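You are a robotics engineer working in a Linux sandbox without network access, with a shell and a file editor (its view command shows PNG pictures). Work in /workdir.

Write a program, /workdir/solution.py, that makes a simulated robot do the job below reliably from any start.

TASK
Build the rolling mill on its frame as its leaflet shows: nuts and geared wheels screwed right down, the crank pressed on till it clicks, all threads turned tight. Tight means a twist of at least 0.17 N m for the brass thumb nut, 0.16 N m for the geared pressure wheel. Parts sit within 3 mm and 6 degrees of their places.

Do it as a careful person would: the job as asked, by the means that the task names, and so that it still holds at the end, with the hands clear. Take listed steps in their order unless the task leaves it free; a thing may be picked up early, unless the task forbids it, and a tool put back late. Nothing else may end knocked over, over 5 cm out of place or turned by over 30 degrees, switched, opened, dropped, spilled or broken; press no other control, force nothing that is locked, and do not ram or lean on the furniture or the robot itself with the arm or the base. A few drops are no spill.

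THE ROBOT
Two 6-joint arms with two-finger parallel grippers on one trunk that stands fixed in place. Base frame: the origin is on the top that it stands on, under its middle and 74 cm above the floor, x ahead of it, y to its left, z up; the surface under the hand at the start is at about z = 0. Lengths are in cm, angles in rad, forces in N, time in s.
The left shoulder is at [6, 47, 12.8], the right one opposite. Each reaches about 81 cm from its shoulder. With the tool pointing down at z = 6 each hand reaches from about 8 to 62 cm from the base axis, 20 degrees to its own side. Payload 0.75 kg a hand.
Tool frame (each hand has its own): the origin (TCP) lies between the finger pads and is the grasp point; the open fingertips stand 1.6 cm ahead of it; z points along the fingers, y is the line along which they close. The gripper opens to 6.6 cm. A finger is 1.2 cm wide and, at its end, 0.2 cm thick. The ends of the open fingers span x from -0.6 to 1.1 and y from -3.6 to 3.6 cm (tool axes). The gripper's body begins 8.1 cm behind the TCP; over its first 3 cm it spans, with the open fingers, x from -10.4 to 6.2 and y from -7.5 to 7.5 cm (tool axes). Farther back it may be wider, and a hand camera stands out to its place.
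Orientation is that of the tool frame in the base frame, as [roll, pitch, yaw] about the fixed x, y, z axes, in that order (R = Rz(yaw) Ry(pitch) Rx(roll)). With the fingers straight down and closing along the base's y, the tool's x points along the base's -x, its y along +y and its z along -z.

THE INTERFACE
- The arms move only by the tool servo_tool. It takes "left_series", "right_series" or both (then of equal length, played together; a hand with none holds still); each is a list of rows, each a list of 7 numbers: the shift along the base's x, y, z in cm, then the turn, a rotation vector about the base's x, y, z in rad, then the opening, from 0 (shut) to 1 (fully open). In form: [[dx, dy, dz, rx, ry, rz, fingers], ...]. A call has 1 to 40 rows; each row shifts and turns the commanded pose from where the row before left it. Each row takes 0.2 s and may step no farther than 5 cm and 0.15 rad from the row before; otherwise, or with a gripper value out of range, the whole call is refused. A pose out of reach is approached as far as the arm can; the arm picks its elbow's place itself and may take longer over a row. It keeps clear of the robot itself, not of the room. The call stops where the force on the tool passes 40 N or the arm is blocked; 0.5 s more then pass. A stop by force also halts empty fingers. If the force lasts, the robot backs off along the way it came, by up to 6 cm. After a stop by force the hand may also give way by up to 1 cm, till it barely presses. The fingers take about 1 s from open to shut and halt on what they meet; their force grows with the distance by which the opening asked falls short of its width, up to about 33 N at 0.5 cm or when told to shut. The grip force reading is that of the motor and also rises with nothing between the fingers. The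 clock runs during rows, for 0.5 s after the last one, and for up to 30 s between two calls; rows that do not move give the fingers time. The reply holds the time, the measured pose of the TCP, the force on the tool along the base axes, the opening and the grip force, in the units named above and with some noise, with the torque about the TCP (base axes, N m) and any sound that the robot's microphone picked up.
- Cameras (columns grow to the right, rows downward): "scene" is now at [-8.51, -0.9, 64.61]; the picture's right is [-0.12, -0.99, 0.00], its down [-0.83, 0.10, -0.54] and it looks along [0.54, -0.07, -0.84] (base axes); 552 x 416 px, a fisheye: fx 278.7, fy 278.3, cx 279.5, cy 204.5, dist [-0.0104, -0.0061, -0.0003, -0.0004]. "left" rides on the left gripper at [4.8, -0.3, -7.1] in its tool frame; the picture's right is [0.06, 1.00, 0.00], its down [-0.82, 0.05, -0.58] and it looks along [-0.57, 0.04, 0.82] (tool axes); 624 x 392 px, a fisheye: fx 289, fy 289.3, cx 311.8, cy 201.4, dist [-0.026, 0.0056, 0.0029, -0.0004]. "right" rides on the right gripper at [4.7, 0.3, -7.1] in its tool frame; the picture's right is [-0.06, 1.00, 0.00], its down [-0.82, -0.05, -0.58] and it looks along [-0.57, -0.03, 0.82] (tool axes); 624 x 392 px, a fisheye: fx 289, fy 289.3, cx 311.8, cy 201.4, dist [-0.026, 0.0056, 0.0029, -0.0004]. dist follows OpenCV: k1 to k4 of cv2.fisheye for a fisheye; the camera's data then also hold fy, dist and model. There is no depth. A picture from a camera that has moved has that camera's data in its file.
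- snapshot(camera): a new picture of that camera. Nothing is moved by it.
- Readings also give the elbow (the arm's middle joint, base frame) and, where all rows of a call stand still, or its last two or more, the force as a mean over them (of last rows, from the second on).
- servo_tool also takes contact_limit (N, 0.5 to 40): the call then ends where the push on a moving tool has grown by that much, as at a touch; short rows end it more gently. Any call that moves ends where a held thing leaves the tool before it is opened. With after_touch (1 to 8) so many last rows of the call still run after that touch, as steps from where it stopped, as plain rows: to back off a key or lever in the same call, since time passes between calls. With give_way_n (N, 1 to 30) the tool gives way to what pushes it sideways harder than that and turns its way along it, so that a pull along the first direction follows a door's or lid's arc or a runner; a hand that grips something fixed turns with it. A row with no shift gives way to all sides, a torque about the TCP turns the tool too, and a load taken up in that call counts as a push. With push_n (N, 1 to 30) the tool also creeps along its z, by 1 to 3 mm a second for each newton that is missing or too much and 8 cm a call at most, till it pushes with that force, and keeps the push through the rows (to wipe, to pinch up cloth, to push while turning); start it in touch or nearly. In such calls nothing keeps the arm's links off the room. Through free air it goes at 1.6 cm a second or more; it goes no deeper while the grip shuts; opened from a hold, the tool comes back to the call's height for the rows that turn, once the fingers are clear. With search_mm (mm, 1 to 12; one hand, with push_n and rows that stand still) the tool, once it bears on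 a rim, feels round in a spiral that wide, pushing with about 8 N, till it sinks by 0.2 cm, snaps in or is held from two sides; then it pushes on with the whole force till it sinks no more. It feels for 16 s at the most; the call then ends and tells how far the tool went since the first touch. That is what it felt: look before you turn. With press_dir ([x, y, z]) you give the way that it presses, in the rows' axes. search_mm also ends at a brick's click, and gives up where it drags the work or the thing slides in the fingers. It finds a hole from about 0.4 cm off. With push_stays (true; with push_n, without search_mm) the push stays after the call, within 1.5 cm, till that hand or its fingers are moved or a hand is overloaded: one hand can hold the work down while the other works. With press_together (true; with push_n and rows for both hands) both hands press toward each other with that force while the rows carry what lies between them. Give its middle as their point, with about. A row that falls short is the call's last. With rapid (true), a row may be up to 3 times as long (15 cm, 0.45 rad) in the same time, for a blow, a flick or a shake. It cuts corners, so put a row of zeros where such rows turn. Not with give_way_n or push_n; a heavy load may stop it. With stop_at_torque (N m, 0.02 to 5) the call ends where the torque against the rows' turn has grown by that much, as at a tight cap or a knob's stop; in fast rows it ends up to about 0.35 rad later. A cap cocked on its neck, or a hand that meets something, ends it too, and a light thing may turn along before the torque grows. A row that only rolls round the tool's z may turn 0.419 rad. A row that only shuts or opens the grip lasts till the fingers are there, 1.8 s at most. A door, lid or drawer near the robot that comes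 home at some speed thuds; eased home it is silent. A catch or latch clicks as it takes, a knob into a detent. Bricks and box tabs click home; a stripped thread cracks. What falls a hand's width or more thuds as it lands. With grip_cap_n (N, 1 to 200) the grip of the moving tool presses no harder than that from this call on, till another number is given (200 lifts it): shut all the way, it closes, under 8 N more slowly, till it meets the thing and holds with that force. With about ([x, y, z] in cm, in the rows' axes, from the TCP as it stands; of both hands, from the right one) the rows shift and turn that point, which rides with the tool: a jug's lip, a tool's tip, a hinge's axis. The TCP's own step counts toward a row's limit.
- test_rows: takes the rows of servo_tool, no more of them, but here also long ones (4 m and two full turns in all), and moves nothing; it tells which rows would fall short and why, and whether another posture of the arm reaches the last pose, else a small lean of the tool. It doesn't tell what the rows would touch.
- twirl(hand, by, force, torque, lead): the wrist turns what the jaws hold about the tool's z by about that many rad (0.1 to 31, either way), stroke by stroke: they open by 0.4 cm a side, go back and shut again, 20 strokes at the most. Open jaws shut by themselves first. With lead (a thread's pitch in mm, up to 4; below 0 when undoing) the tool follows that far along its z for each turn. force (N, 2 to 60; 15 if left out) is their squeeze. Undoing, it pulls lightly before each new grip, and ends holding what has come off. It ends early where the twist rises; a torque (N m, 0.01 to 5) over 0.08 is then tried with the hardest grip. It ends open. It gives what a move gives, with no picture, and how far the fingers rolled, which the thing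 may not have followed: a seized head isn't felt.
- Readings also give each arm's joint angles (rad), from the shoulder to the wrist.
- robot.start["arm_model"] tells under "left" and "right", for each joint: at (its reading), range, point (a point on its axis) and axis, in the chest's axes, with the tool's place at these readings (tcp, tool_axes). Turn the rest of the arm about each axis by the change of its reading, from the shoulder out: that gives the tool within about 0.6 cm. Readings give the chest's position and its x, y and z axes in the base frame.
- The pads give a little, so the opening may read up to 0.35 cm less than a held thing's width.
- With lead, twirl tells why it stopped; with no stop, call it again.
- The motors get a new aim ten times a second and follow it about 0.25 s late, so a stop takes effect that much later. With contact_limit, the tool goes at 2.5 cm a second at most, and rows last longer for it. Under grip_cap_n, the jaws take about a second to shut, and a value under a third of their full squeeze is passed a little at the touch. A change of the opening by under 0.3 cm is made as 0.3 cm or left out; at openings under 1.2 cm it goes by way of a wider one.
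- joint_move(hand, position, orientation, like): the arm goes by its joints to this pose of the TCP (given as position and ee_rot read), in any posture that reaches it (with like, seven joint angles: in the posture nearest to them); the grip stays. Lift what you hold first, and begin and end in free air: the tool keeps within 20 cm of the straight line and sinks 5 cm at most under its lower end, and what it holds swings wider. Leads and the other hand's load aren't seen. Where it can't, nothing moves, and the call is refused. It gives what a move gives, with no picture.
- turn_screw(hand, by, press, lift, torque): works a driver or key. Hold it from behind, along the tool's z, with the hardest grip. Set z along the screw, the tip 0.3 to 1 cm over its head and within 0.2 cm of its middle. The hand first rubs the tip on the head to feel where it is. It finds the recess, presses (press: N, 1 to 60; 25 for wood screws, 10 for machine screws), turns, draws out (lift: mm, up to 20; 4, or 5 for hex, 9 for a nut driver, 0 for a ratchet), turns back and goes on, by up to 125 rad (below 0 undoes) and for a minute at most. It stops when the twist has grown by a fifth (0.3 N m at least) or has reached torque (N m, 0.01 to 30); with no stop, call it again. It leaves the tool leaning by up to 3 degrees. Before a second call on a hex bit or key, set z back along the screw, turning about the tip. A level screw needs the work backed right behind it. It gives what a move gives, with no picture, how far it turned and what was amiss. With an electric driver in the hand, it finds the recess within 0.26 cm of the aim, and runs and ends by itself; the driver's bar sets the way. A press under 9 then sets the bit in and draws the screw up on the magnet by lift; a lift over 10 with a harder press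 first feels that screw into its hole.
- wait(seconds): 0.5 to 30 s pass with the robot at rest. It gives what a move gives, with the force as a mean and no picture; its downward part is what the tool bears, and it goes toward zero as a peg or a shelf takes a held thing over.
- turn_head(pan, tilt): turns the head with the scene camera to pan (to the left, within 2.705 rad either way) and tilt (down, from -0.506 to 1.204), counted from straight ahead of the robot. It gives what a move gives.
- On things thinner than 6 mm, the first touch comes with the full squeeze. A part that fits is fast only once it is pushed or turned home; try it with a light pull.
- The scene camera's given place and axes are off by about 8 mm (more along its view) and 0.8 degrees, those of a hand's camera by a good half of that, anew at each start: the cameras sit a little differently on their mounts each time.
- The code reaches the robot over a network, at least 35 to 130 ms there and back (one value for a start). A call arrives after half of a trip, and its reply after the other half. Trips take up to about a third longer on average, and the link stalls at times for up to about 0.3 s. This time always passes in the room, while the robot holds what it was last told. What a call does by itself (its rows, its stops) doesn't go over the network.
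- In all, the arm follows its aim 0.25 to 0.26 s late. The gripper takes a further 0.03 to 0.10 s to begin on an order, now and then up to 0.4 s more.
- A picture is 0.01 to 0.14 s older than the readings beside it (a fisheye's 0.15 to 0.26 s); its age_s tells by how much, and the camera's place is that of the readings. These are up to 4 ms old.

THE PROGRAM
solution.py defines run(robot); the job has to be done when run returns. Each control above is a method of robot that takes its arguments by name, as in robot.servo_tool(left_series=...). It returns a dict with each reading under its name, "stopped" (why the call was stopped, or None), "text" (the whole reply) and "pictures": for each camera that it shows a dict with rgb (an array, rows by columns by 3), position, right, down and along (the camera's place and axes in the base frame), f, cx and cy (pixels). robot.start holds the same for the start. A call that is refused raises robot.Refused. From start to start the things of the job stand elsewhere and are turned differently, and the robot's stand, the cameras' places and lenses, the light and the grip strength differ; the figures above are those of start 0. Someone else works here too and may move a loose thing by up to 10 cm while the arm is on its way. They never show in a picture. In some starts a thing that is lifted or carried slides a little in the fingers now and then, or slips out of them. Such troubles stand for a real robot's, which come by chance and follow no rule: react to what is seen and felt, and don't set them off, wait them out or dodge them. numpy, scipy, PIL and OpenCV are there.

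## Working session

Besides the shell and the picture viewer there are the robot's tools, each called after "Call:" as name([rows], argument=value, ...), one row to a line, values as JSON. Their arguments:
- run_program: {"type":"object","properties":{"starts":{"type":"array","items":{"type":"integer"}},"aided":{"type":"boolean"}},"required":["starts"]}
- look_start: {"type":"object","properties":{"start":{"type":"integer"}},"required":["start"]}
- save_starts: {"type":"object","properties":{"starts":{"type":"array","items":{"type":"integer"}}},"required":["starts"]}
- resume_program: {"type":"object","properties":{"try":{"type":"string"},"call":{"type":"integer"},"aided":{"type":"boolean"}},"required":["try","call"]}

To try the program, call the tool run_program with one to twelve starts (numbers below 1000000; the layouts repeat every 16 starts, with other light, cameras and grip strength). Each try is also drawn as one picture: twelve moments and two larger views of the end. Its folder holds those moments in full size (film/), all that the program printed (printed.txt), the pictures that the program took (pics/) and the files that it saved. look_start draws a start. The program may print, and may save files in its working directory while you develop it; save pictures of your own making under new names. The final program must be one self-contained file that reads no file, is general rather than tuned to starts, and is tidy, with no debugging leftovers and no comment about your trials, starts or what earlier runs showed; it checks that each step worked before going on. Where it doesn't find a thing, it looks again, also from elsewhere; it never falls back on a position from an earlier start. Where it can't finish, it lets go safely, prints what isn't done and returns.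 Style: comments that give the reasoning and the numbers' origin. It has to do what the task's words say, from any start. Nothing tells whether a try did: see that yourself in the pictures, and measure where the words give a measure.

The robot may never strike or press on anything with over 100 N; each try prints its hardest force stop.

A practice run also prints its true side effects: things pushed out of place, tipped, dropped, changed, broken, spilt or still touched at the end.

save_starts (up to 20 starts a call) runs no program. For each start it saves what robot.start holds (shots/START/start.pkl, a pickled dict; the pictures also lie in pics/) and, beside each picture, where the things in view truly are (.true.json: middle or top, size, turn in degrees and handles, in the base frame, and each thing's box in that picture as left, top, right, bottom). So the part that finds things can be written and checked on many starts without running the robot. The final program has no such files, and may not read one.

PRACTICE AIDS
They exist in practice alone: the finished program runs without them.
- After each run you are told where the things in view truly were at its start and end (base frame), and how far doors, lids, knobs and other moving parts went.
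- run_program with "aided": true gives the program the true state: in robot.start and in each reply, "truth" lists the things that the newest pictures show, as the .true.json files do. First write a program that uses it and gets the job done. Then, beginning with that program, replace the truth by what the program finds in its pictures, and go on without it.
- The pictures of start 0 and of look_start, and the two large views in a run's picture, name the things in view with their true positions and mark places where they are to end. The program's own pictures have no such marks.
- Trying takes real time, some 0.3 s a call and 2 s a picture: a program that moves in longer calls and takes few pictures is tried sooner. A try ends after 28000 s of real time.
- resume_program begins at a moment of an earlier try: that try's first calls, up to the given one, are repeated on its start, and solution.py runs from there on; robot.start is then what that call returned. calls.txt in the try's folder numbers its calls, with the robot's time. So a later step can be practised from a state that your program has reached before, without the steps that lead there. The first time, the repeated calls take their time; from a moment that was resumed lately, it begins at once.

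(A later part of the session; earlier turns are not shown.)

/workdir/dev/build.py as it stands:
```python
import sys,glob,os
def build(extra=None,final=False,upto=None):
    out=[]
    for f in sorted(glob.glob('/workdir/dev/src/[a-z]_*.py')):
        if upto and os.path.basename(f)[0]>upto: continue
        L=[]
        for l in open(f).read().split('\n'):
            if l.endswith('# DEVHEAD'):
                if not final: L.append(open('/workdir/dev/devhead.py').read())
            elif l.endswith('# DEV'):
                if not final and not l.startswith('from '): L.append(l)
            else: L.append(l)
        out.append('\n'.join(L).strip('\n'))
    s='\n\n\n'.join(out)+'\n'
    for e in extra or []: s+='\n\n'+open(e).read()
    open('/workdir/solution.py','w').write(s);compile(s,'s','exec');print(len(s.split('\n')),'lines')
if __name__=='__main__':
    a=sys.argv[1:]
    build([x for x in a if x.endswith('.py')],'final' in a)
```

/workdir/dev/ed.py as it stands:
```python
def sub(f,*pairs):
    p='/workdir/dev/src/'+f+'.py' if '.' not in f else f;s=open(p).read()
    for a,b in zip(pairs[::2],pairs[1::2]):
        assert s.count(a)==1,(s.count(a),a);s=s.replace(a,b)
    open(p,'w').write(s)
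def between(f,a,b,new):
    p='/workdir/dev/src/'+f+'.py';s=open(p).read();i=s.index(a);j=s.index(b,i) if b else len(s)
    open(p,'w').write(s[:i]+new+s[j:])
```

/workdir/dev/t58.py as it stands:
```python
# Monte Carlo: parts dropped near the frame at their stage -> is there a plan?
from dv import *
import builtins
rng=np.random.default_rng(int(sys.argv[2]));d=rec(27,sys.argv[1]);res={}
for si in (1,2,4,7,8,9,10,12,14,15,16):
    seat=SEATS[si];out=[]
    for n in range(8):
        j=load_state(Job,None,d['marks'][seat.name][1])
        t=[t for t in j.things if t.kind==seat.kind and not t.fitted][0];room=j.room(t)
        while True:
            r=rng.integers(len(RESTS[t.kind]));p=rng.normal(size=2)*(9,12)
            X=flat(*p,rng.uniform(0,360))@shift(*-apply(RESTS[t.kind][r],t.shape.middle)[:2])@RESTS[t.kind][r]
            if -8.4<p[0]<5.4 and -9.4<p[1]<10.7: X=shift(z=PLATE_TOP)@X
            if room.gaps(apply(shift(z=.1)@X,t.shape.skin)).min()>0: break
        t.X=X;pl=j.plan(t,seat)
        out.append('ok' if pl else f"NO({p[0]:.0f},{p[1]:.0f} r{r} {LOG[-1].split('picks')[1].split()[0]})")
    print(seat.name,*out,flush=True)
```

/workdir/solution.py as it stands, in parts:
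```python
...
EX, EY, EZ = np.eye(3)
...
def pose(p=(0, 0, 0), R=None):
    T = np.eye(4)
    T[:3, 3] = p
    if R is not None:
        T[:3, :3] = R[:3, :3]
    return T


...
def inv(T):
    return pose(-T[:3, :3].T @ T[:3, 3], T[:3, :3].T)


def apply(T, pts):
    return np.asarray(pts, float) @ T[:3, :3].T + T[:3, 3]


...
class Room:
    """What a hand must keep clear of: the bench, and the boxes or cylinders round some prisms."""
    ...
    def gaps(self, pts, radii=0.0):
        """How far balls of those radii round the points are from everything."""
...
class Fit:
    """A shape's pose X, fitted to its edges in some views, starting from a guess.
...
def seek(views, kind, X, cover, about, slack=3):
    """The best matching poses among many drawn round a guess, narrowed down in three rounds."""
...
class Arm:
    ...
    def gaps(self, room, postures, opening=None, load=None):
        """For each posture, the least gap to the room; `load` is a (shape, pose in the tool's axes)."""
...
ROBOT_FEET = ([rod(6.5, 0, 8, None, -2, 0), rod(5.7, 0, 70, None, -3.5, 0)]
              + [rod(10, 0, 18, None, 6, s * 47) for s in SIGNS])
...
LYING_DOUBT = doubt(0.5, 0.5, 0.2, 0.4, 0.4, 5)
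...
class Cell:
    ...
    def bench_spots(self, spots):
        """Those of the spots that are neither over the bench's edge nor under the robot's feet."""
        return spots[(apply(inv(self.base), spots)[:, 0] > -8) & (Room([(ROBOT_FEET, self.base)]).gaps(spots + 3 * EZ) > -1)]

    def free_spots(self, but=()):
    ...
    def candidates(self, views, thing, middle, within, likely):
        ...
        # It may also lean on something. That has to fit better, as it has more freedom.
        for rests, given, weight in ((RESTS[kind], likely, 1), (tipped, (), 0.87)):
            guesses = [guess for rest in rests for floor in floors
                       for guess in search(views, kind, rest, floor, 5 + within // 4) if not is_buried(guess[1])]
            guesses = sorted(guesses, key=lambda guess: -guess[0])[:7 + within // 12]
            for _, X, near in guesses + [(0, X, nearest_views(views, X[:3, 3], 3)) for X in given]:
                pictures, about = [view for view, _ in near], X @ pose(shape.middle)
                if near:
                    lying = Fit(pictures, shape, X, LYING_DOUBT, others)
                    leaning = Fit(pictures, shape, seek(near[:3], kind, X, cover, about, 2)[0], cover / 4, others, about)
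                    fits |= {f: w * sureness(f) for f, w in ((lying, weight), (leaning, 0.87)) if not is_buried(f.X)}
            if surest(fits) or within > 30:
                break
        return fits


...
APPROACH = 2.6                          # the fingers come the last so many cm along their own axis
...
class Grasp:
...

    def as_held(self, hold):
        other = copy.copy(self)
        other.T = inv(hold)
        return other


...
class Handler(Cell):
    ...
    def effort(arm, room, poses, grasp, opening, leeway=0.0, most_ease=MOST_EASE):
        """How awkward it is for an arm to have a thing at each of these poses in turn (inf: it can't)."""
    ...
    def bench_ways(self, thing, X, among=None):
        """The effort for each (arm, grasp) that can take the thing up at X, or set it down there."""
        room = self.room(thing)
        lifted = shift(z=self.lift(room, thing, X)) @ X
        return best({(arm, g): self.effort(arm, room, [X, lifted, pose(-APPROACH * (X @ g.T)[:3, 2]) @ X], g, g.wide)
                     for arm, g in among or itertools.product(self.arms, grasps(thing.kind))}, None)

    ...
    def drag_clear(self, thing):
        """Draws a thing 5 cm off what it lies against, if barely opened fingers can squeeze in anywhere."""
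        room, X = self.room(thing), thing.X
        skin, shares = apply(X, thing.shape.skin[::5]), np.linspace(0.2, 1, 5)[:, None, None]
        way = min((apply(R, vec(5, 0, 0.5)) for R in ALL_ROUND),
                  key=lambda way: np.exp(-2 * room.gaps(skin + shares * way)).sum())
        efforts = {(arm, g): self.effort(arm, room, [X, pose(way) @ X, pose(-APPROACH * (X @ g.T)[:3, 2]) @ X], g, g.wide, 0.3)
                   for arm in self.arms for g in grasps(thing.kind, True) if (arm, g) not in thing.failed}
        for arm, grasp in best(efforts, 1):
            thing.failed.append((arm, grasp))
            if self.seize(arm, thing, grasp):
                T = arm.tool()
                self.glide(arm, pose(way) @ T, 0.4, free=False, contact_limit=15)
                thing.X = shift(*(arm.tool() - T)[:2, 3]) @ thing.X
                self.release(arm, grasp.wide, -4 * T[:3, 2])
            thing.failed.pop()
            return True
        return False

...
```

```bash
cd /workdir/dev; python - <<'E'
from ed import *
sub('f_cell','''        return spots[(apply(inv(self.base), spots)[:, 0] > -8) & (Room([(ROBOT_FEET, self.base)]).gaps(spots + 3 * EZ) > -1)]
''','''        feet = Room([(ROBOT_FEET, self.base)])
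        return spots[(apply(inv(self.base), spots)[:, 0] > -8) & (feet.gaps(spots + 3 * EZ) > -1)]
''',
'''                    lying = Fit(pictures, shape, X, LYING_DOUBT, others)
                    leaning = Fit(pictures, shape, seek(near[:3], kind, X, cover, about, 2)[0], cover / 4, others, about)
''','''                    leant = seek(near[:3], kind, X, cover, about, 2)[0]
                    lying = Fit(pictures, shape, X, LYING_DOUBT, others)
                    leaning = Fit(pictures, shape, leant, cover / 4, others, about)
''')
sub('g_hand','''        efforts = {(arm, g): self.effort(arm, room, [X, pose(way) @ X, pose(-APPROACH * (X @ g.T)[:3, 2]) @ X], g, g.wide, 0.3)
''','''        efforts = {(arm, g): self.effort(arm, room, [X, pose(way) @ X, g.approach(X)], g, g.wide, 0.3)
''',
'''[X, lifted, pose(-APPROACH * (X @ g.T)[:3, 2]) @ X]''','''[X, lifted, g.approach(X)]''',
'''    def as_held(self, hold):''','''    def approach(self, X):
        """The pose X, drawn back along the fingers by the length of their approach."""
        return pose(-APPROACH * (X @ self.T)[:3, 2]) @ X

    def as_held(self, hold):''')
E
python build.py final; python lint.py; cp ../solution.py final_v4.py; rm -rf src_bak_042; cp -r src src_bak_042; sed -n 1,40p ../solution.py; grep -n -i "start [0-9]\|trial\|earlier run\|debug\|truth" ../solution.py; timeout 300 python t58.py 10 1 2>&1 | head -4
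```

```text
2324 lines
unused defs []
unused attrs set()
unused globals ['_']
unused in seen_edges {'eye'}
unused in set_on {'seat'}
long []
['log(', 'open(', 'open(']
"""Builds the rolling mill on its frame, in the order of its leaflet.

The parts fit with under a millimetre of play, while the arms' readings are off by several
millimetres and degrees.  So everything is steered by the hand cameras: the known shapes of the kit
are fitted to the edges in their pictures.  The frame, which is screwed to the bench, serves as the
reference; one picture that shows both it and the held part tells how the two are lined up.

Each step fetches a part, offers it to its seat, feels it in, screws or presses it home where that
is called for, and looks whether it sits.  After a slip or a miss the part is looked for again and
the step begins anew.
"""
import copy
import functools
import itertools
import math

import cv2
import numpy as np
from scipy.sparse.csgraph import dijkstra
from scipy.spatial.transform import Rotation

# ------------------------------------------------------------------------------------------------
# Geometry.  Lengths are in cm, poses are 4 x 4 matrices, and angles written out are in degrees.
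# ------------------------------------------------------------------------------------------------
EX, EY, EZ = np.eye(3)


def vec(*a):
    return np.array(a, float)


def norm(v):
    return float(np.linalg.norm(v))


def unit(v):
    return np.asarray(v, float) / max(norm(v), 1e-12)


def exp_rot(w):
plan crank side saddle picks 0 ends 30 both 0
plan crank side saddle picks 4 ends 30 both 0
plan crank side saddle picks 0 ends 30 both 0
plan crank side saddle picks 19 ends 30 both 0
```

Call:
run_program(starts=[128,129,130,131,132,133,138,142])

```text
start 128: the program ran to its end; ended at 1276 s after 765 calls; force stops 0; side effects: none; picture: runs/043_start128/film.png
truly, at the start (base frame, cm): bronze bearing saddle middle [6.3, 12.7, 1.2], turned -110.0 degrees; bronze bearing saddle middle [56.0, 28.7, 1.2], turned -128.0 degrees; long drive roll middle [20.3, 29.7, 2.8], turned -8.0 degrees; white bearing spacer middle [40.0, 34.7, 1.8], turned 79.0 degrees; white bearing spacer middle [42.7, 26.2, 1.8], turned 136.0 degrees; short top roll middle [27.0, 29.8, 2.8], turned -8.0 degrees; black bearing shoe middle [34.4, -15.0, 1.2], turned 113.0 degrees; black bearing shoe middle [35.0, 17.3, 1.2], turned -120.0 degrees; mill bridge middle [45.2, 6.8, 2.4], turned 79.0 degrees; pinion tee handle middle [47.4, -13.8, 6.5], turned 88.0 degrees; gear guard middle [14.4, 6.4, 6.7], turned 83.0 degrees; feed guide middle [11.7, -4.5, 4.8], turned -103.0 degrees; brass thumb nut middle [27.3, -13.1, 0.7], turned -122.0 degrees; geared pressure wheel middle [42.8, -4.5, 3.0], turned -173.0 degrees; brass thumb nut middle [18.5, -6.8, 0.7], turned 69.0 degrees; geared pressure wheel middle [55.1, -23.8, 3.0], turned 93.0 degrees
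truly, at the end (base frame, cm): long drive roll middle [32.0, 2.9, 8.5], turned 0.0 degrees; white bearing spacer middle [32.0, -1.2, 10.3], turned 90.0 degrees; short top roll middle [32.0, 3.8, 12.1], turned 0.0 degrees; black bearing shoe middle [32.0, -1.1, 13.3], turned 90.0 degrees; black bearing shoe middle [32.0, 7.1, 13.3], turned -90.0 degrees; mill bridge middle [32.0, 3.0, 17.4], turned 90.0 degrees; pinion tee handle middle [32.0, 3.0, 19.9], turned 90.0 degrees; gear guard middle [31.9, 10.7, 7.9], turned -90.0 degrees; feed guide middle [27.3, 3.0, 6.0], turned -90.0 degrees; brass thumb nut middle [34.7, -1.1, 16.9], turned -142.0 degrees; geared pressure wheel middle [32.0, -1.1, 17.5], turned -124.0 degrees; brass thumb nut middle [29.3, 7.1, 16.9], turned 76.0 degrees; geared pressure wheel middle [32.0, 7.1, 17.5], turned 107.0 degrees; mill crank middle [32.0, -5.3, 5.7], turned 2.0 degrees; small acrylic sign middle [28.7, -43.5, 3.5], turned -90.0 degrees; stepped plywood cheek middle [39.0, -40.5, 10.9], turned -90.0 degrees
The mill is built.

start 129: the program ran to its end; ended at 1397 s after 858 calls; force stops 0; side effects: none; picture: runs/043_start129/film.png
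truly, at the start (base frame, cm): bronze bearing saddle middle [45.1, 15.9, 1.2], turned -32.0 degrees; bronze bearing saddle middle [40.9, 30.2, 1.2], turned 122.0 degrees; long drive roll middle [12.8, 17.4, 2.8], turned -4.0 degrees; white bearing spacer middle [43.7, 45.0, 1.8], turned 157.0 degrees; white bearing spacer middle [46.1, 0.1, 1.8], turned 77.0 degrees; short top roll middle [19.5, 17.9, 2.8], turned -4.0 degrees; black bearing shoe middle [47.0, 6.6, 1.2], turned 12.0 degrees; black bearing shoe middle [56.2, 31.1, 1.2], turned 157.0 degrees; mill bridge middle [31.4, -17.7, 2.4], turned -99.0 degrees; pinion tee handle middle [46.7, -13.3, 6.5], turned 90.0 degrees; gear guard middle [20.9, -0.6, 6.7], turned -90.0 degrees; feed guide middle [12.8, -2.2, 4.8], turned 86.0 degrees; brass thumb nut middle [17.1, -8.0, 0.7], turned 178.0 degrees; geared pressure wheel middle [46.6, -6.3, 3.5], turned 90.0 degrees; brass thumb nut middle [17.6, -17.3, 0.7], turned 108.0 degrees; geared pressure wheel middle [47.5, -29.1, 3.0], turned 146.0 degrees
truly, at the end (base frame, cm): long drive roll middle [32.0, 3.0, 8.5], turned 0.0 degrees; white bearing spacer middle [32.0, -1.1, 10.3], turned -90.0 degrees; short top roll middle [32.0, 3.8, 12.1], turned 0.0 degrees; black bearing shoe middle [32.0, -1.1, 13.3], turned 90.0 degrees; black bearing shoe middle [32.0, 7.2, 13.3], turned 90.0 degrees; mill bridge middle [32.1, 2.9, 17.4], turned -90.0 degrees; pinion tee handle middle [32.1, 3.0, 19.9], turned 90.0 degrees; gear guard middle [32.1, 10.8, 7.9], turned -90.0 degrees; feed guide middle [27.4, 3.0, 6.0], turned -90.0 degrees; brass thumb nut middle [29.3, 7.1, 16.9], turned -176.0 degrees; geared pressure wheel middle [32.1, -1.2, 17.5], turned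 77.0 degrees; brass thumb nut middle [34.7, -1.1, 16.9], turned 48.0 degrees; geared pressure wheel middle [32.1, 7.0, 17.5], turned -128.0 degrees; mill crank middle [32.1, -5.3, 5.7], turned 1.0 degrees; small acrylic sign middle [28.7, -43.5, 3.5], turned -90.0 degrees; stepped plywood cheek middle [39.0, -40.5, 10.9], turned -90.0 degrees
crank side spacer: the spacer is not where it was
crank side nut: the nut has shifted too far in the fingers
The mill is built.

start 130: the program ran to its end; ended at 1342 s after 797 calls; force stops 0; side effects: none; picture: runs/043_start130/film.png
truly, at the start (base frame, cm): bronze bearing saddle middle [40.8, 26.1, 1.2], turned 174.0 degrees; bronze bearing saddle middle [50.5, 31.6, 1.2], turned -136.0 degrees; long drive roll middle [22.6, 24.0, 2.8], turned 1.0 degrees; white bearing spacer middle [44.8, 5.7, 1.8], turned 29.0 degrees; white bearing spacer middle [36.3, -9.8, 1.8], turned 85.0 degrees; short top roll middle [29.2, 25.1, 2.8], turned 1.0 degrees; black bearing shoe middle [7.9, 22.0, 1.2], turned 117.0 degrees; black bearing shoe middle [50.7, 41.0, 1.2], turned 60.0 degrees; mill bridge middle [28.8, -19.0, 2.4], turned -82.0 degrees; pinion tee handle middle [46.0, -21.1, 6.5], turned 79.0 degrees; gear guard middle [42.9, 18.4, 6.7], turned 22.0 degrees; feed guide middle [8.1, -7.3, 4.8], turned -55.0 degrees; brass thumb nut middle [14.1, 1.1, 0.7], turned -31.0 degrees; geared pressure wheel middle [47.3, -14.2, 3.5], turned 79.0 degrees; brass thumb nut middle [16.4, -10.1, 0.7], turned 62.0 degrees; geared pressure wheel middle [47.5, -29.7, 3.0], turned 115.0 degrees
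truly, at the end (base frame, cm): bronze bearing saddle middle [32.0, -1.1, 7.4], turned -90.0 degrees; long drive roll middle [32.0, 3.0, 8.5], turned 0.0 degrees; white bearing spacer middle [32.0, -1.1, 10.3], turned -90.0 degrees; short top roll middle [32.0, 3.9, 12.1], turned 0.0 degrees; black bearing shoe middle [32.0, -1.1, 13.3], turned -90.0 degrees; mill bridge middle [32.0, 3.1, 17.4], turned -90.0 degrees; pinion tee handle middle [32.0, 3.1, 19.9], turned 90.0 degrees; gear guard middle [31.9, 10.7, 7.9], turned -90.0 degrees; feed guide middle [27.3, 3.0, 6.0], turned -90.0 degrees; brass thumb nut middle [29.3, 7.1, 16.9], turned -17.0 degrees; geared pressure wheel middle [32.0, -1.0, 17.5], turned 60.0 degrees; brass thumb nut middle [34.7, -1.1, 16.9], turned 23.0 degrees; geared pressure wheel middle [32.0, 7.2, 17.5], turned -154.0 degrees; mill crank middle [32.0, -5.3, 5.7], turned 178.0 degrees; small acrylic sign middle [28.7, -43.5, 3.5], turned -90.0 degrees; stepped plywood cheek middle [39.0, -40.5, 10.9], turned -90.0 degrees
The mill is built.

start 131: the program ran to its end; ended at 1418 s after 825 calls; force stops 0; side effects: none; picture: runs/043_start131/film.png
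truly, at the start (base frame, cm): bronze bearing saddle middle [43.2, 2.0, 1.2], turned -74.0 degrees; bronze bearing saddle middle [26.3, 13.8, 1.2], turned -95.0 degrees; long drive roll middle [10.8, 7.1, 2.8], turned 27.0 degrees; white bearing spacer middle [26.9, 23.7, 1.8], turned -7.0 degrees; white bearing spacer middle [40.1, -4.2, 1.8], turned -155.0 degrees; short top roll middle [16.2, 10.9, 2.8], turned 27.0 degrees; black bearing shoe middle [9.2, 22.7, 1.2], turned -120.0 degrees; black bearing shoe middle [36.4, 14.9, 1.2], turned 117.0 degrees; mill bridge middle [29.6, -24.9, 2.4], turned -87.0 degrees; pinion tee handle middle [45.5, -27.7, 6.5], turned 95.0 degrees; gear guard middle [10.5, -7.9, 6.7], turned 173.0 degrees; feed guide middle [11.2, -29.5, 4.8], turned 140.0 degrees; brass thumb nut middle [19.2, -15.3, 0.7], turned 116.0 degrees; geared pressure wheel middle [44.3, -12.4, 3.0], turned 118.0 degrees; brass thumb nut middle [23.2, -33.3, 0.7], turned 76.0 degrees; geared pressure wheel middle [46.1, -34.7, 3.5], turned 95.0 degrees
truly, at the end (base frame, cm): long drive roll middle [32.0, -7.1, 8.5], turned 0.0 degrees; white bearing spacer middle [32.0, -11.2, 10.3], turned 90.0 degrees; short top roll middle [32.0, -6.3, 12.1], turned 0.0 degrees; black bearing shoe middle [32.0, -2.8, 13.3], turned 90.0 degrees; black bearing shoe middle [32.0, -11.1, 13.3], turned 90.0 degrees; mill bridge middle [32.1, -7.0, 17.4], turned -90.0 degrees; pinion tee handle middle [32.1, -7.1, 19.9], turned 89.0 degrees; gear guard middle [32.0, 0.7, 7.9], turned -90.0 degrees; feed guide middle [27.4, -7.1, 6.0], turned -90.0 degrees; brass thumb nut middle [29.3, -2.9, 16.9], turned 109.0 degrees; geared pressure wheel middle [32.1, -11.1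, 17.5], turned 162.0 degrees; brass thumb nut middle [34.7, -11.1, 16.9], turned 88.0 degrees; geared pressure wheel middle [32.1, -2.9, 17.5], turned 93.0 degrees; mill crank middle [32.0, -15.3, 5.7], turned 180.0 degrees; white painted spool middle [20.0, -43.5, 2.2], turned 90.0 degrees; brass finial middle [29.0, -43.5, 1.1], turned 90.0 degrees
gear side spacer: the spacer is not where it was
feed guide: the guide slipped out of the fingers
feed guide: the guide slipped out of the fingers
bridge: the bridge slipped out of the fingers
The mill is built.

start 132: the program ran to its end; ended at 1308 s after 803 calls; force stops 0; side effects: none; picture: runs/043_start132/film.png
truly, at the start (base frame, cm): bronze bearing saddle middle [43.7, 10.8, 1.2], turned 76.0 degrees; bronze bearing saddle middle [46.9, 20.0, 1.2], turned 143.0 degrees; long drive roll middle [32.0, 36.8, 2.8], turned -17.0 degrees; white bearing spacer middle [44.0, 49.7, 1.8], turned 116.0 degrees; white bearing spacer middle [21.7, 36.6, 1.8], turned -27.0 degrees; short top roll middle [38.6, 35.7, 2.8], turned -17.0 degrees; black bearing shoe middle [19.3, 14.6, 1.2], turned -41.0 degrees; black bearing shoe middle [32.6, -0.8, 1.2], turned -122.0 degrees; mill bridge middle [24.6, -14.6, 2.4], turned 154.0 degrees; pinion tee handle middle [46.5, -7.5, 6.5], turned 90.0 degrees; gear guard middle [58.9, -20.3, 6.7], turned -12.0 degrees; feed guide middle [7.4, -15.0, 4.8], turned -176.0 degrees; brass thumb nut middle [17.7, 8.4, 0.7], turned 48.0 degrees; geared pressure wheel middle [44.9, 3.6, 3.0], turned 14.0 degrees; brass thumb nut middle [13.5, 3.5, 0.7], turned -41.0 degrees; geared pressure wheel middle [54.1, -11.2, 3.0], turned -93.0 degrees
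truly, at the end (base frame, cm): long drive roll middle [32.0, 12.9, 8.5], turned 0.0 degrees; white bearing spacer middle [32.0, 17.2, 10.3], turned 90.0 degrees; white bearing spacer middle [32.0, 8.8, 10.3], turned 91.0 degrees; short top roll middle [32.0, 13.8, 12.1], turned 1.0 degrees; black bearing shoe middle [32.0, 17.1, 13.3], turned 90.0 degrees; black bearing shoe middle [32.0, 8.8, 13.3], turned -90.0 degrees; mill bridge middle [32.0, 13.0, 17.4], turned -90.0 degrees; pinion tee handle middle [32.0, 13.0, 19.9], turned 89.0 degrees; gear guard middle [32.0, 20.7, 7.9], turned -90.0 degrees; feed guide middle [27.4, 12.9, 6.0], turned -90.0 degrees; geared pressure wheel middle [32.0, 17.1, 17.5], turned 25.0 degrees; brass thumb nut middle [29.3, 17.1, 16.9], turned -31.0 degrees; geared pressure wheel middle [32.0, 8.9, 17.5], turned 17.0 degrees; mill crank middle [32.1, 4.7, 5.7], turned 1.0 degrees; small acrylic sign middle [28.7, -33.5, 3.5], turned -90.0 degrees; stepped plywood cheek middle [39.0, -36.5, 10.9], turned -90.0 degrees
The mill is built.

start 133: the program ran to its end; ended at 1316 s after 811 calls; force stops 0; side effects: none; picture: runs/043_start133/film.png
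truly, at the start (base frame, cm): bronze bearing saddle middle [15.4, 6.2, 1.2], turned 1.0 degrees; bronze bearing saddle middle [40.0, 28.3, 1.2], turned -150.0 degrees; long drive roll middle [22.5, 25.0, 2.8], turned 6.0 degrees; white bearing spacer middle [42.4, 38.4, 1.8], turned 19.0 degrees; white bearing spacer middle [52.9, 28.3, 1.8], turned -115.0 degrees; short top roll middle [29.0, 26.7, 2.8], turned 6.0 degrees; black bearing shoe middle [10.4, 9.2, 1.2], turned -36.0 degrees; black bearing shoe middle [35.1, 37.7, 1.2], turned -84.0 degrees; mill bridge middle [17.4, -3.5, 2.4], turned 170.0 degrees; pinion tee handle middle [46.5, -17.5, 6.5], turned 90.0 degrees; gear guard middle [45.9, 0.0, 6.7], turned 107.0 degrees; feed guide middle [31.1, -14.2, 4.8], turned -66.0 degrees; brass thumb nut middle [15.8, -15.1, 0.7], turned 41.0 degrees; geared pressure wheel middle [46.5, -10.5, 3.5], turned 90.0 degrees; brass thumb nut middle [26.8, -22.1, 0.7], turned 124.0 degrees; geared pressure wheel middle [45.9, -32.5, 3.0], turned 2.0 degrees
truly, at the end (base frame, cm): long drive roll middle [32.0, 3.0, 8.5], turned 0.0 degrees; white bearing spacer middle [32.0, -1.1, 10.3], turned -90.0 degrees; short top roll middle [32.0, 3.9, 12.1], turned 0.0 degrees; black bearing shoe middle [32.0, -1.1, 13.3], turned -90.0 degrees; mill bridge middle [31.9, 3.1, 17.4], turned 90.0 degrees; pinion tee handle middle [32.0, 3.1, 19.9], turned 91.0 degrees; gear guard middle [32.1, 10.7, 7.9], turned -90.0 degrees; feed guide middle [27.3, 3.0, 6.0], turned -90.0 degrees; brass thumb nut middle [29.3, 7.1, 16.9], turned 44.0 degrees; geared pressure wheel middle [31.9, 7.2, 17.5], turned 94.0 degrees; brass thumb nut middle [34.7, -1.1, 16.9], turned 101.0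 degrees; geared pressure wheel middle [31.9, -1.0, 17.5], turned -5.0 degrees; mill crank middle [32.1, -5.3, 5.7], turned 0.0 degrees; small acrylic sign middle [28.7, -43.5, 3.5], turned -90.0 degrees; stepped plywood cheek middle [39.0, -40.5, 10.9], turned -90.0 degrees; blue painted spool middle [20.0, -39.3, 2.2], turned 90.0 degrees
The mill is built.

start 138: the program ran to its end; ended at 1405 s after 860 calls; force stops 0; side effects: none; picture: runs/043_start138/film.png
truly, at the start (base frame, cm): bronze bearing saddle middle [12.2, 16.5, 1.2], turned 1.0 degrees; bronze bearing saddle middle [4.2, 32.2, 1.2], turned -115.0 degrees; long drive roll middle [31.4, 33.7, 2.8], turned 8.0 degrees; white bearing spacer middle [17.6, 21.5, 1.8], turned 15.0 degrees; white bearing spacer middle [23.1, 34.4, 1.8], turned -147.0 degrees; short top roll middle [37.8, 35.6, 2.8], turned 8.0 degrees; black bearing shoe middle [46.1, 22.2, 1.2], turned 62.0 degrees; black bearing shoe middle [45.1, 39.9, 1.2], turned 143.0 degrees; mill bridge middle [30.7, -6.2, 2.4], turned -96.0 degrees; pinion tee handle middle [45.8, -6.3, 6.5], turned 93.0 degrees; gear guard middle [45.9, 9.8, 6.7], turned 159.0 degrees; feed guide middle [11.9, -9.0, 4.8], turned 63.0 degrees; brass thumb nut middle [17.7, 4.9, 0.7], turned 106.0 degrees; geared pressure wheel middle [45.4, 0.7, 3.5], turned 93.0 degrees; brass thumb nut middle [8.0, 2.6, 0.7], turned 43.0 degrees; geared pressure wheel middle [45.4, -21.5, 3.0], turned -110.0 degrees
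truly, at the end (base frame, cm): long drive roll middle [32.0, 12.9, 8.5], turned 0.0 degrees; short top roll middle [32.0, 13.8, 12.1], turned 1.0 degrees; black bearing shoe middle [32.0, 17.1, 13.3], turned 90.0 degrees; black bearing shoe middle [32.0, 8.9, 13.3], turned 91.0 degrees; mill bridge middle [31.9, 13.0, 17.4], turned -90.0 degrees; pinion tee handle middle [31.9, 13.0, 19.9], turned 90.0 degrees; gear guard middle [31.9, 20.7, 7.9], turned -90.0 degrees; feed guide middle [27.3, 13.0, 6.0], turned -90.0 degrees; geared pressure wheel middle [31.9, 8.9, 17.5], turned 128.0 degrees; brass thumb nut middle [29.3, 17.1, 16.9], turned -42.0 degrees; geared pressure wheel middle [31.9, 17.1, 17.5], turned -73.0 degrees; mill crank middle [32.1, 4.7, 5.7], turned 0.0 degrees; small acrylic sign middle [28.7, -33.5, 3.5], turned -90.0 degrees; stepped plywood cheek middle [39.0, -36.5, 10.9], turned -90.0 degrees; stepped plywood cheek middle [39.0, -30.5, 10.9], turned -90.0 degrees; black painted spool middle [20.0, -40.9, 2.2], turned 90.0 degrees
gear side nut: the nut is not where it was
The mill is built.

start 142: the program ran to its end; ended at 1245 s after 780 calls; force stops 0; side effects: none; picture: runs/043_start142/film.png
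truly, at the start (base frame, cm): bronze bearing saddle middle [47.5, 26.6, 1.2], turned -69.0 degrees; bronze bearing saddle middle [56.7, 51.8, 1.2], turned -78.0 degrees; long drive roll middle [23.6, 50.3, 2.8], turned -8.0 degrees; white bearing spacer middle [40.2, 50.8, 1.8], turned -24.0 degrees; white bearing spacer middle [41.1, 31.8, 1.8], turned 166.0 degrees; short top roll middle [30.2, 50.3, 2.8], turned -8.0 degrees; black bearing shoe middle [43.2, 43.0, 1.2], turned -152.0 degrees; black bearing shoe middle [3.4, 32.6, 1.2], turned -115.0 degrees; mill bridge middle [4.7, 20.0, 2.4], turned -66.0 degrees; pinion tee handle middle [46.7, -0.3, 6.5], turned 91.0 degrees; gear guard middle [37.7, 4.8, 6.7], turned -161.0 degrees; feed guide middle [25.2, -4.8, 4.8], turned 152.0 degrees; brass thumb nut middle [16.3, 19.5, 0.7], turned 22.0 degrees; geared pressure wheel middle [44.6, 15.3, 3.0], turned 132.0 degrees; brass thumb nut middle [19.1, 7.9, 0.7], turned 53.0 degrees; geared pressure wheel middle [50.4, -8.5, 3.0], turned -78.0 degrees
truly, at the end (base frame, cm): bronze bearing saddle middle [32.0, 27.2, 7.4], turned -90.0 degrees; bronze bearing saddle middle [32.0, 18.8, 7.4], turned -90.0 degrees; long drive roll middle [32.0, 22.9, 8.5], turned 0.0 degrees; white bearing spacer middle [32.0, 27.2, 10.3], turned -90.0 degrees; white bearing spacer middle [32.0, 18.9, 10.3], turned -90.0 degrees; short top roll middle [32.0, 23.8, 12.1], turned 0.0 degrees; black bearing shoe middle [32.0, 27.1, 13.3], turned -90.0 degrees; black bearing shoe middle [32.0, 18.8, 13.3], turned 90.0 degrees; mill bridge middle [32.0, 23.0, 17.4], turned -90.0 degrees; pinion tee handle middle [32.0, 23.0, 19.9], turned 89.0 degrees; gear guard middle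 [31.9, 30.7, 7.9], turned -90.0 degrees; feed guide middle [27.4, 23.0, 6.0], turned -90.0 degrees; geared pressure wheel middle [32.0, 27.1, 17.5], turned 112.0 degrees; brass thumb nut middle [29.3, 27.1, 16.9], turned 88.0 degrees; geared pressure wheel middle [32.0, 18.9, 17.5], turned 33.0 degrees; mill crank middle [32.1, 14.7, 5.7], turned 1.0 degrees
gear side nut: the nut has shifted too far in the fingers
crank side nut: the nut has shifted too far in the fingers
The mill is built.
```

Call:
run_program(starts=[134,135,136,137,139,140,141,143])

```text
start 134: the program ran to its end; ended at 1389 s after 820 calls; force stops 0; side effects: none; picture: runs/044_start134/film.png
truly, at the start (base frame, cm): bronze bearing saddle middle [37.6, 21.0, 1.2], turned 32.0 degrees; bronze bearing saddle middle [30.8, 38.9, 1.2], turned -122.0 degrees; long drive roll middle [18.8, 21.9, 2.8], turned 15.0 degrees; white bearing spacer middle [4.9, 13.3, 1.8], turned -177.0 degrees; white bearing spacer middle [47.8, 37.6, 1.8], turned 45.0 degrees; short top roll middle [25.0, 24.5, 2.8], turned 15.0 degrees; black bearing shoe middle [48.3, 28.4, 1.2], turned 75.0 degrees; black bearing shoe middle [41.7, 9.2, 1.2], turned 26.0 degrees; mill bridge middle [26.3, -16.7, 2.4], turned -18.0 degrees; pinion tee handle middle [46.1, -20.3, 6.5], turned 95.0 degrees; gear guard middle [-0.2, -17.3, 6.7], turned 148.0 degrees; feed guide middle [37.7, -13.6, 4.8], turned -89.0 degrees; brass thumb nut middle [17.4, -0.3, 0.7], turned 109.0 degrees; geared pressure wheel middle [46.3, -2.2, 3.0], turned 2.0 degrees; brass thumb nut middle [13.3, -23.3, 0.7], turned -91.0 degrees; geared pressure wheel middle [48.0, -30.7, 3.0], turned 60.0 degrees
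truly, at the end (base frame, cm): long drive roll middle [32.0, 3.0, 8.5], turned 0.0 degrees; white bearing spacer middle [32.0, -1.1, 10.3], turned -90.0 degrees; short top roll middle [32.0, 4.0, 12.1], turned 0.0 degrees; black bearing shoe middle [32.0, 7.2, 13.3], turned 90.0 degrees; black bearing shoe middle [32.0, -1.1, 13.3], turned -90.0 degrees; mill bridge middle [32.0, 2.9, 17.4], turned 90.0 degrees; pinion tee handle middle [32.0, 2.9, 19.9], turned 90.0 degrees; gear guard middle [32.0, 10.7, 7.9], turned -90.0 degrees; feed guide middle [27.3, 3.0, 6.0], turned -90.0 degrees; brass thumb nut middle [29.3, 7.1, 16.9], turned 143.0 degrees; geared pressure wheel middle [32.0, -1.2, 17.5], turned -5.0 degrees; brass thumb nut middle [34.7, -1.1, 16.9], turned -115.0 degrees; geared pressure wheel middle [32.0, 7.0, 17.5], turned 110.0 degrees; mill crank middle [32.1, -5.3, 5.7], turned 0.0 degrees; small acrylic sign middle [28.7, -43.5, 3.5], turned -90.0 degrees; stepped plywood cheek middle [39.0, -40.5, 10.9], turned -90.0 degrees
tee handle: the tee slipped out of the fingers
The mill is built.

start 135: the program ran to its end; ended at 1314 s after 808 calls; force stops 0; side effects: none; picture: runs/044_start135/film.png
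truly, at the start (base frame, cm): bronze bearing saddle middle [46.3, 3.3, 1.2], turned 164.0 degrees; bronze bearing saddle middle [46.0, 16.6, 1.2], turned 0.0 degrees; long drive roll middle [26.8, 16.7, 2.8], turned -28.0 degrees; white bearing spacer middle [44.7, -6.5, 1.8], turned 36.0 degrees; white bearing spacer middle [31.4, 29.0, 1.8], turned 74.0 degrees; short top roll middle [33.0, 14.4, 2.8], turned -28.0 degrees; black bearing shoe middle [40.6, 23.7, 1.2], turned -6.0 degrees; black bearing shoe middle [38.0, 34.2, 1.2], turned 156.0 degrees; mill bridge middle [27.7, -25.8, 2.4], turned -105.0 degrees; pinion tee handle middle [46.0, -24.5, 6.5], turned 89.0 degrees; gear guard middle [38.5, -22.7, 6.7], turned -90.0 degrees; feed guide middle [38.8, -16.0, 4.8], turned 97.0 degrees; brass thumb nut middle [11.5, -19.0, 0.7], turned -53.0 degrees; geared pressure wheel middle [46.1, -17.5, 3.5], turned 89.0 degrees; brass thumb nut middle [3.0, -14.4, 0.7], turned -151.0 degrees; geared pressure wheel middle [53.7, -43.2, 3.0], turned -19.0 degrees
truly, at the end (base frame, cm): bronze bearing saddle middle [32.1, -2.8, 7.4], turned -90.0 degrees; long drive roll middle [32.1, -7.0, 8.5], turned 0.0 degrees; white bearing spacer middle [32.0, -2.8, 10.3], turned -90.0 degrees; short top roll middle [32.0, -6.4, 12.1], turned 180.0 degrees; black bearing shoe middle [32.0, -11.1, 13.3], turned -90.0 degrees; mill bridge middle [32.1, -7.0, 17.4], turned -90.0 degrees; pinion tee handle middle [32.1, -7.0, 19.9], turned 89.0 degrees; gear guard middle [32.0, 0.7, 7.9], turned -89.0 degrees; feed guide middle [27.4, -7.0, 6.0], turned -90.0 degrees; brass thumb nut middle [29.3, -2.9, 16.9], turned -118.0 degrees; geared pressure wheel middle [32.1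, -11.1, 17.5], turned 77.0 degrees; geared pressure wheel middle [32.0, -2.9, 17.5], turned -5.0 degrees; mill crank middle [32.0, -15.3, 5.7], turned 179.0 degrees; white painted spool middle [20.0, -43.5, 2.2], turned 90.0 degrees; brass finial middle [29.0, -43.5, 1.1], turned 90.0 degrees; stepped plywood cheek middle [39.0, -50.5, 10.9], turned -90.0 degrees
The mill is built.

start 136: the program ran to its end; ended at 1388 s after 843 calls; force stops 0; side effects: none; picture: runs/044_start136/film.png
truly, at the start (base frame, cm): bronze bearing saddle middle [33.3, 28.8, 1.2], turned 0.0 degrees; bronze bearing saddle middle [57.5, 25.8, 1.2], turned -24.0 degrees; long drive roll middle [14.6, 14.4, 2.8], turned -39.0 degrees; white bearing spacer middle [43.8, 26.4, 1.8], turned -153.0 degrees; white bearing spacer middle [39.5, 17.5, 1.8], turned 27.0 degrees; short top roll middle [20.3, 11.0, 2.8], turned -39.0 degrees; black bearing shoe middle [43.0, 10.7, 1.2], turned 24.0 degrees; black bearing shoe middle [47.1, -1.9, 1.2], turned 171.0 degrees; mill bridge middle [30.2, -28.2, 2.4], turned -74.0 degrees; pinion tee handle middle [46.5, -27.5, 6.5], turned 90.0 degrees; gear guard middle [18.5, -10.2, 6.7], turned 19.0 degrees; feed guide middle [41.4, -42.7, 4.8], turned -24.0 degrees; brass thumb nut middle [15.4, -16.9, 0.7], turned 74.0 degrees; geared pressure wheel middle [46.3, -12.0, 3.0], turned -75.0 degrees; brass thumb nut middle [7.1, -15.7, 0.7], turned 54.0 degrees; geared pressure wheel middle [55.7, -37.1, 3.0], turned 130.0 degrees
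truly, at the end (base frame, cm): long drive roll middle [32.0, -7.1, 8.5], turned 0.0 degrees; short top roll middle [32.0, -6.3, 12.1], turned -180.0 degrees; black bearing shoe middle [32.0, -11.1, 13.3], turned 90.0 degrees; mill bridge middle [32.0, -7.0, 17.4], turned -90.0 degrees; pinion tee handle middle [32.1, -7.0, 19.9], turned 90.0 degrees; gear guard middle [31.9, 0.7, 7.9], turned -90.0 degrees; feed guide middle [27.3, -7.0, 6.0], turned -90.0 degrees; brass thumb nut middle [29.3, -2.9, 16.9], turned 57.0 degrees; geared pressure wheel middle [32.0, -11.1, 17.5], turned -57.0 degrees; brass thumb nut middle [34.7, -11.1, 16.9], turned 3.0 degrees; geared pressure wheel middle [32.0, -2.9, 17.5], turned 171.0 degrees; mill crank middle [32.1, -15.3, 5.7], turned 1.0 degrees; white painted spool middle [20.0, -43.5, 2.2], turned 90.0 degrees; brass finial middle [29.0, -43.5, 1.1], turned 90.0 degrees; stepped plywood cheek middle [39.0, -50.5, 10.9], turned -90.0 degrees; yellow flannel cloth middle [31.7, 50.2, 1.6], its own corners [[33.8, 39.2, 0.1], [30.8, 47.5, 0.1], [23.3, 56.2, 0.1], [39.4, 52.4, 0.1]], 27% lying open
crank side shoe: the shoe is not where it was
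The mill is built.

start 137: the program ran to its end; ended at 1283 s after 776 calls; force stops 0; side effects: none; picture: runs/044_start137/film.png
truly, at the start (base frame, cm): bronze bearing saddle middle [54.1, 35.0, 1.2], turned -71.0 degrees; bronze bearing saddle middle [11.0, 12.7, 1.2], turned 26.0 degrees; long drive roll middle [16.1, 25.9, 2.8], turned 32.0 degrees; white bearing spacer middle [47.7, 25.6, 1.8], turned 152.0 degrees; white bearing spacer middle [46.2, -0.3, 1.8], turned -84.0 degrees; short top roll middle [21.1, 30.3, 2.8], turned 32.0 degrees; black bearing shoe middle [44.4, 13.2, 1.2], turned 11.0 degrees; black bearing shoe middle [43.9, 6.1, 1.2], turned 107.0 degrees; mill bridge middle [27.5, -14.1, 2.4], turned 174.0 degrees; pinion tee handle middle [46.8, -14.7, 6.5], turned 83.0 degrees; gear guard middle [20.0, 5.6, 6.7], turned 43.0 degrees; feed guide middle [22.6, -25.2, 4.8], turned -30.0 degrees; brass thumb nut middle [20.9, -0.9, 0.7], turned 155.0 degrees; geared pressure wheel middle [47.6, -7.8, 3.5], turned 83.0 degrees; brass thumb nut middle [5.5, -8.6, 0.7], turned -60.0 degrees; geared pressure wheel middle [46.9, -31.4, 3.0], turned -37.0 degrees
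truly, at the end (base frame, cm): long drive roll middle [32.0, 3.0, 8.5], turned 0.0 degrees; white bearing spacer middle [32.0, -1.1, 10.3], turned -90.0 degrees; short top roll middle [32.0, 3.8, 12.1], turned 0.0 degrees; black bearing shoe middle [32.0, 7.1, 13.3], turned 90.0 degrees; black bearing shoe middle [32.0, -1.1, 13.3], turned 91.0 degrees; mill bridge middle [31.9, 3.0, 17.4], turned -90.0 degrees; pinion tee handle middle [32.0, 3.0, 19.9], turned 90.0 degrees; gear guard middle [31.9, 10.8, 7.9], turned -90.0 degrees; feed guide middle [27.3, 3.1, 6.0], turned -90.0 degrees; brass thumb nut middle [29.3, 7.1, 16.9], turned -106.0 degrees; geared pressure wheel middle [31.9, -1.1, 17.5], turned 83.0 degrees; brass thumb nut middle [34.7, -1.1, 16.9], turned 12.0 degrees; geared pressure wheel middle [32.0, 7.1, 17.5], turned 29.0 degrees; mill crank middle [32.0, -5.3, 5.7], turned 180.0 degrees; small acrylic sign middle [28.7, -43.5, 3.5], turned -90.0 degrees; stepped plywood cheek middle [39.0, -40.5, 10.9], turned -90.0 degrees
The mill is built.

start 139: the program ran to its end; ended at 1255 s after 752 calls; force stops 0; side effects: none; picture: runs/044_start139/film.png
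truly, at the start (base frame, cm): bronze bearing saddle middle [10.8, 21.9, 1.2], turned -142.0 degrees; bronze bearing saddle middle [46.0, 6.6, 1.2], turned -170.0 degrees; long drive roll middle [24.4, 24.8, 2.8], turned 4.0 degrees; white bearing spacer middle [34.3, 42.0, 1.8], turned -86.0 degrees; white bearing spacer middle [51.2, 32.9, 1.8], turned -14.0 degrees; short top roll middle [31.0, 26.2, 2.8], turned 4.0 degrees; black bearing shoe middle [42.6, 29.1, 1.2], turned -73.0 degrees; black bearing shoe middle [10.3, 28.6, 1.2], turned -62.0 degrees; mill bridge middle [12.1, 6.5, 2.4], turned 80.0 degrees; pinion tee handle middle [44.7, -18.5, 6.5], turned 100.0 degrees; gear guard middle [45.8, 15.4, 6.7], turned 116.0 degrees; feed guide middle [9.3, -5.8, 4.8], turned 43.0 degrees; brass thumb nut middle [18.0, -11.2, 0.7], turned 113.0 degrees; geared pressure wheel middle [43.5, -11.6, 3.5], turned 100.0 degrees; brass thumb nut middle [26.7, -18.8, 0.7], turned 70.0 degrees; geared pressure wheel middle [45.0, -28.7, 3.0], turned -131.0 degrees
truly, at the end (base frame, cm): long drive roll middle [32.0, 2.9, 8.5], turned 0.0 degrees; white bearing spacer middle [32.0, -1.1, 10.3], turned 90.0 degrees; short top roll middle [32.1, 3.9, 12.1], turned 0.0 degrees; black bearing shoe middle [32.0, 7.2, 13.3], turned -90.0 degrees; black bearing shoe middle [32.0, -1.1, 13.3], turned -90.0 degrees; mill bridge middle [32.0, 3.0, 17.4], turned 90.0 degrees; pinion tee handle middle [32.0, 3.0, 19.9], turned 90.0 degrees; gear guard middle [32.0, 10.7, 7.9], turned -91.0 degrees; feed guide middle [27.3, 3.0, 6.0], turned -89.0 degrees; brass thumb nut middle [29.3, 7.1, 16.9], turned 122.0 degrees; geared pressure wheel middle [32.0, -1.1, 17.5],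 turned 63.0 degrees; brass thumb nut middle [34.7, -1.1, 16.9], turned 48.0 degrees; geared pressure wheel middle [32.0, 7.1, 17.5], turned -136.0 degrees; mill crank middle [32.1, -5.3, 5.7], turned 0.0 degrees; small acrylic sign middle [28.7, -43.5, 3.5], turned -90.0 degrees; stepped plywood cheek middle [39.0, -40.5, 10.9], turned -90.0 degrees
crank side shoe: the shoe is not where it was
The mill is built.

start 140: the program ran to its end; ended at 1423 s after 857 calls; force stops 0; side effects: none; picture: runs/044_start140/film.png
truly, at the start (base frame, cm): bronze bearing saddle middle [50.7, 27.3, 1.2], turned -174.0 degrees; bronze bearing saddle middle [34.9, 29.3, 1.2], turned -57.0 degrees; long drive roll middle [17.9, 17.5, 2.8], turned 1.0 degrees; white bearing spacer middle [18.7, -4.5, 1.8], turned -30.0 degrees; white bearing spacer middle [45.9, -1.0, 1.8], turned -146.0 degrees; short top roll middle [24.5, 18.5, 2.8], turned 1.0 degrees; black bearing shoe middle [20.9, -17.3, 1.2], turned -71.0 degrees; black bearing shoe middle [32.8, 22.5, 1.2], turned 134.0 degrees; mill bridge middle [7.4, -27.0, 2.4], turned -83.0 degrees; pinion tee handle middle [46.2, -21.9, 6.5], turned 82.0 degrees; gear guard middle [30.7, -23.7, 6.7], turned 128.0 degrees; feed guide middle [10.3, -10.6, 4.8], turned 56.0 degrees; brass thumb nut middle [20.7, -22.4, 0.7], turned -68.0 degrees; geared pressure wheel middle [45.3, -11.1, 3.0], turned -52.0 degrees; brass thumb nut middle [15.7, -27.4, 0.7], turned 60.0 degrees; geared pressure wheel middle [45.1, -33.8, 3.0], turned 66.0 degrees
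truly, at the end (base frame, cm): bronze bearing saddle middle [32.0, -11.2, 7.4], turned 90.0 degrees; bronze bearing saddle middle [32.0, -2.8, 7.4], turned 90.0 degrees; long drive roll middle [32.0, -7.1, 8.5], turned 0.0 degrees; white bearing spacer middle [32.0, -2.8, 10.3], turned -90.0 degrees; white bearing spacer middle [32.0, -11.2, 10.3], turned 90.0 degrees; short top roll middle [32.0, -6.2, 12.1], turned 0.0 degrees; black bearing shoe middle [32.0, -11.1, 13.3], turned -89.0 degrees; mill bridge middle [32.0, -6.9, 17.4], turned -90.0 degrees; pinion tee handle middle [32.1, -6.9, 19.9], turned 90.0 degrees; gear guard middle [32.1, 0.8, 7.9], turned -90.0 degrees; feed guide middle [27.4, -6.9, 6.0], turned -90.0 degrees; brass thumb nut middle [34.7, -11.1, 16.9], turned -86.0 degrees; geared pressure wheel middle [32.0, -11.0, 17.5], turned -40.0 degrees; brass thumb nut middle [29.3, -2.9, 16.9], turned 39.0 degrees; geared pressure wheel middle [32.0, -2.8, 17.5], turned 44.0 degrees; mill crank middle [32.0, -15.3, 5.7], turned 1.0 degrees
crank side spacer: the spacer is not where it was
The mill is built.

start 141: the program ran to its end; ended at 1322 s after 801 calls; force stops 0; side effects: none; picture: runs/044_start141/film.png
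truly, at the start (base frame, cm): bronze bearing saddle middle [5.5, 10.4, 1.2], turned 56.0 degrees; bronze bearing saddle middle [47.9, 2.6, 1.2], turned 90.0 degrees; long drive roll middle [27.4, 29.1, 2.8], turned 27.0 degrees; white bearing spacer middle [48.2, 25.6, 1.8], turned 178.0 degrees; white bearing spacer middle [12.2, 12.5, 1.8], turned 165.0 degrees; short top roll middle [32.8, 33.0, 2.8], turned 27.0 degrees; black bearing shoe middle [43.8, 16.2, 1.2], turned -93.0 degrees; black bearing shoe middle [20.1, 6.9, 1.2], turned 130.0 degrees; mill bridge middle [30.6, -18.4, 2.4], turned -88.0 degrees; pinion tee handle middle [47.3, -18.6, 6.5], turned 93.0 degrees; gear guard middle [8.3, -12.4, 6.7], turned 130.0 degrees; feed guide middle [17.9, -11.2, 4.8], turned 81.0 degrees; brass thumb nut middle [18.8, -2.0, 0.7], turned 145.0 degrees; geared pressure wheel middle [39.7, -11.5, 3.0], turned -20.0 degrees; brass thumb nut middle [19.3, -22.5, 0.7], turned 122.0 degrees; geared pressure wheel middle [51.4, -28.3, 3.0], turned -30.0 degrees
truly, at the end (base frame, cm): long drive roll middle [32.0, 2.9, 8.5], turned 0.0 degrees; white bearing spacer middle [32.1, -1.1, 10.3], turned -90.0 degrees; short top roll middle [32.1, 3.7, 12.1], turned 0.0 degrees; black bearing shoe middle [32.0, -1.1, 13.3], turned -90.0 degrees; mill bridge middle [31.9, 3.0, 17.4], turned -90.0 degrees; pinion tee handle middle [32.0, 3.0, 19.9], turned 90.0 degrees; gear guard middle [31.9, 10.8, 7.9], turned -90.0 degrees; feed guide middle [27.4, 3.0, 6.0], turned -90.0 degrees; brass thumb nut middle [29.3, 7.1, 16.9], turned -176.0 degrees; geared pressure wheel middle [31.9, 7.1, 17.5], turned 39.0 degrees; brass thumb nut middle [34.7, -1.1, 16.9], turned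 105.0 degrees; geared pressure wheel middle [32.0, -1.1, 17.5], turned 66.0 degrees; mill crank middle [32.1, -5.3, 5.7], turned 0.0 degrees; small acrylic sign middle [28.7, -43.5, 3.5], turned -90.0 degrees; stepped plywood cheek middle [39.0, -40.5, 10.9], turned -90.0 degrees; blue painted spool middle [20.0, -39.3, 2.2], turned 90.0 degrees
The mill is built.

start 143: the program ran to its end; ended at 1367 s after 843 calls; force stops 0; side effects: none; picture: runs/044_start143/film.png
truly, at the start (base frame, cm): bronze bearing saddle middle [17.6, 28.7, 1.2], turned 115.0 degrees; bronze bearing saddle middle [45.1, 25.5, 1.2], turned -7.0 degrees; long drive roll middle [25.1, 24.2, 2.8], turned -11.0 degrees; white bearing spacer middle [45.5, 31.4, 1.8], turned 74.0 degrees; white bearing spacer middle [46.1, 8.2, 1.8], turned -96.0 degrees; short top roll middle [31.8, 23.9, 2.8], turned -11.0 degrees; black bearing shoe middle [40.6, 17.6, 1.2], turned 169.0 degrees; black bearing shoe middle [44.3, 3.2, 1.2], turned -100.0 degrees; mill bridge middle [33.5, -15.5, 2.4], turned -102.0 degrees; pinion tee handle middle [44.4, -22.1, 6.5], turned 99.0 degrees; gear guard middle [17.3, -20.7, 6.7], turned 76.0 degrees; feed guide middle [13.9, 11.1, 4.8], turned 75.0 degrees; brass thumb nut middle [15.1, 3.9, 0.7], turned -40.0 degrees; geared pressure wheel middle [38.8, -4.9, 3.0], turned -177.0 degrees; brass thumb nut middle [13.2, -10.4, 0.7], turned -156.0 degrees; geared pressure wheel middle [49.9, -27.8, 3.0], turned 128.0 degrees
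truly, at the end (base frame, cm): long drive roll middle [32.0, 2.9, 8.5], turned 0.0 degrees; white bearing spacer middle [32.0, -1.1, 10.3], turned -90.0 degrees; short top roll middle [32.0, 3.9, 12.1], turned 0.0 degrees; black bearing shoe middle [32.0, 7.2, 13.3], turned 90.0 degrees; black bearing shoe middle [32.0, -1.1, 13.3], turned -90.0 degrees; mill bridge middle [32.0, 3.0, 17.4], turned -90.0 degrees; pinion tee handle middle [32.1, 2.9, 19.9], turned 90.0 degrees; gear guard middle [32.0, 10.8, 7.9], turned -90.0 degrees; feed guide middle [27.4, 3.1, 6.0], turned -90.0 degrees; brass thumb nut middle [29.3, 7.1, 16.9], turned -30.0 degrees; geared pressure wheel middle [32.0, -1.1, 17.5], turned -112.0 degrees; brass thumb nut middle [34.7, -1.1, 16.9], turned -162.0 degrees; geared pressure wheel middle [32.0, 7.1, 17.5], turned 139.0 degrees; mill crank middle [32.0, -5.3, 5.7], turned 1.0 degrees; small acrylic sign middle [28.7, -43.5, 3.5], turned -90.0 degrees; stepped plywood cheek middle [39.0, -40.5, 10.9], turned -90.0 degrees
crank side nut: the nut has shifted too far in the fingers
The mill is built.
```

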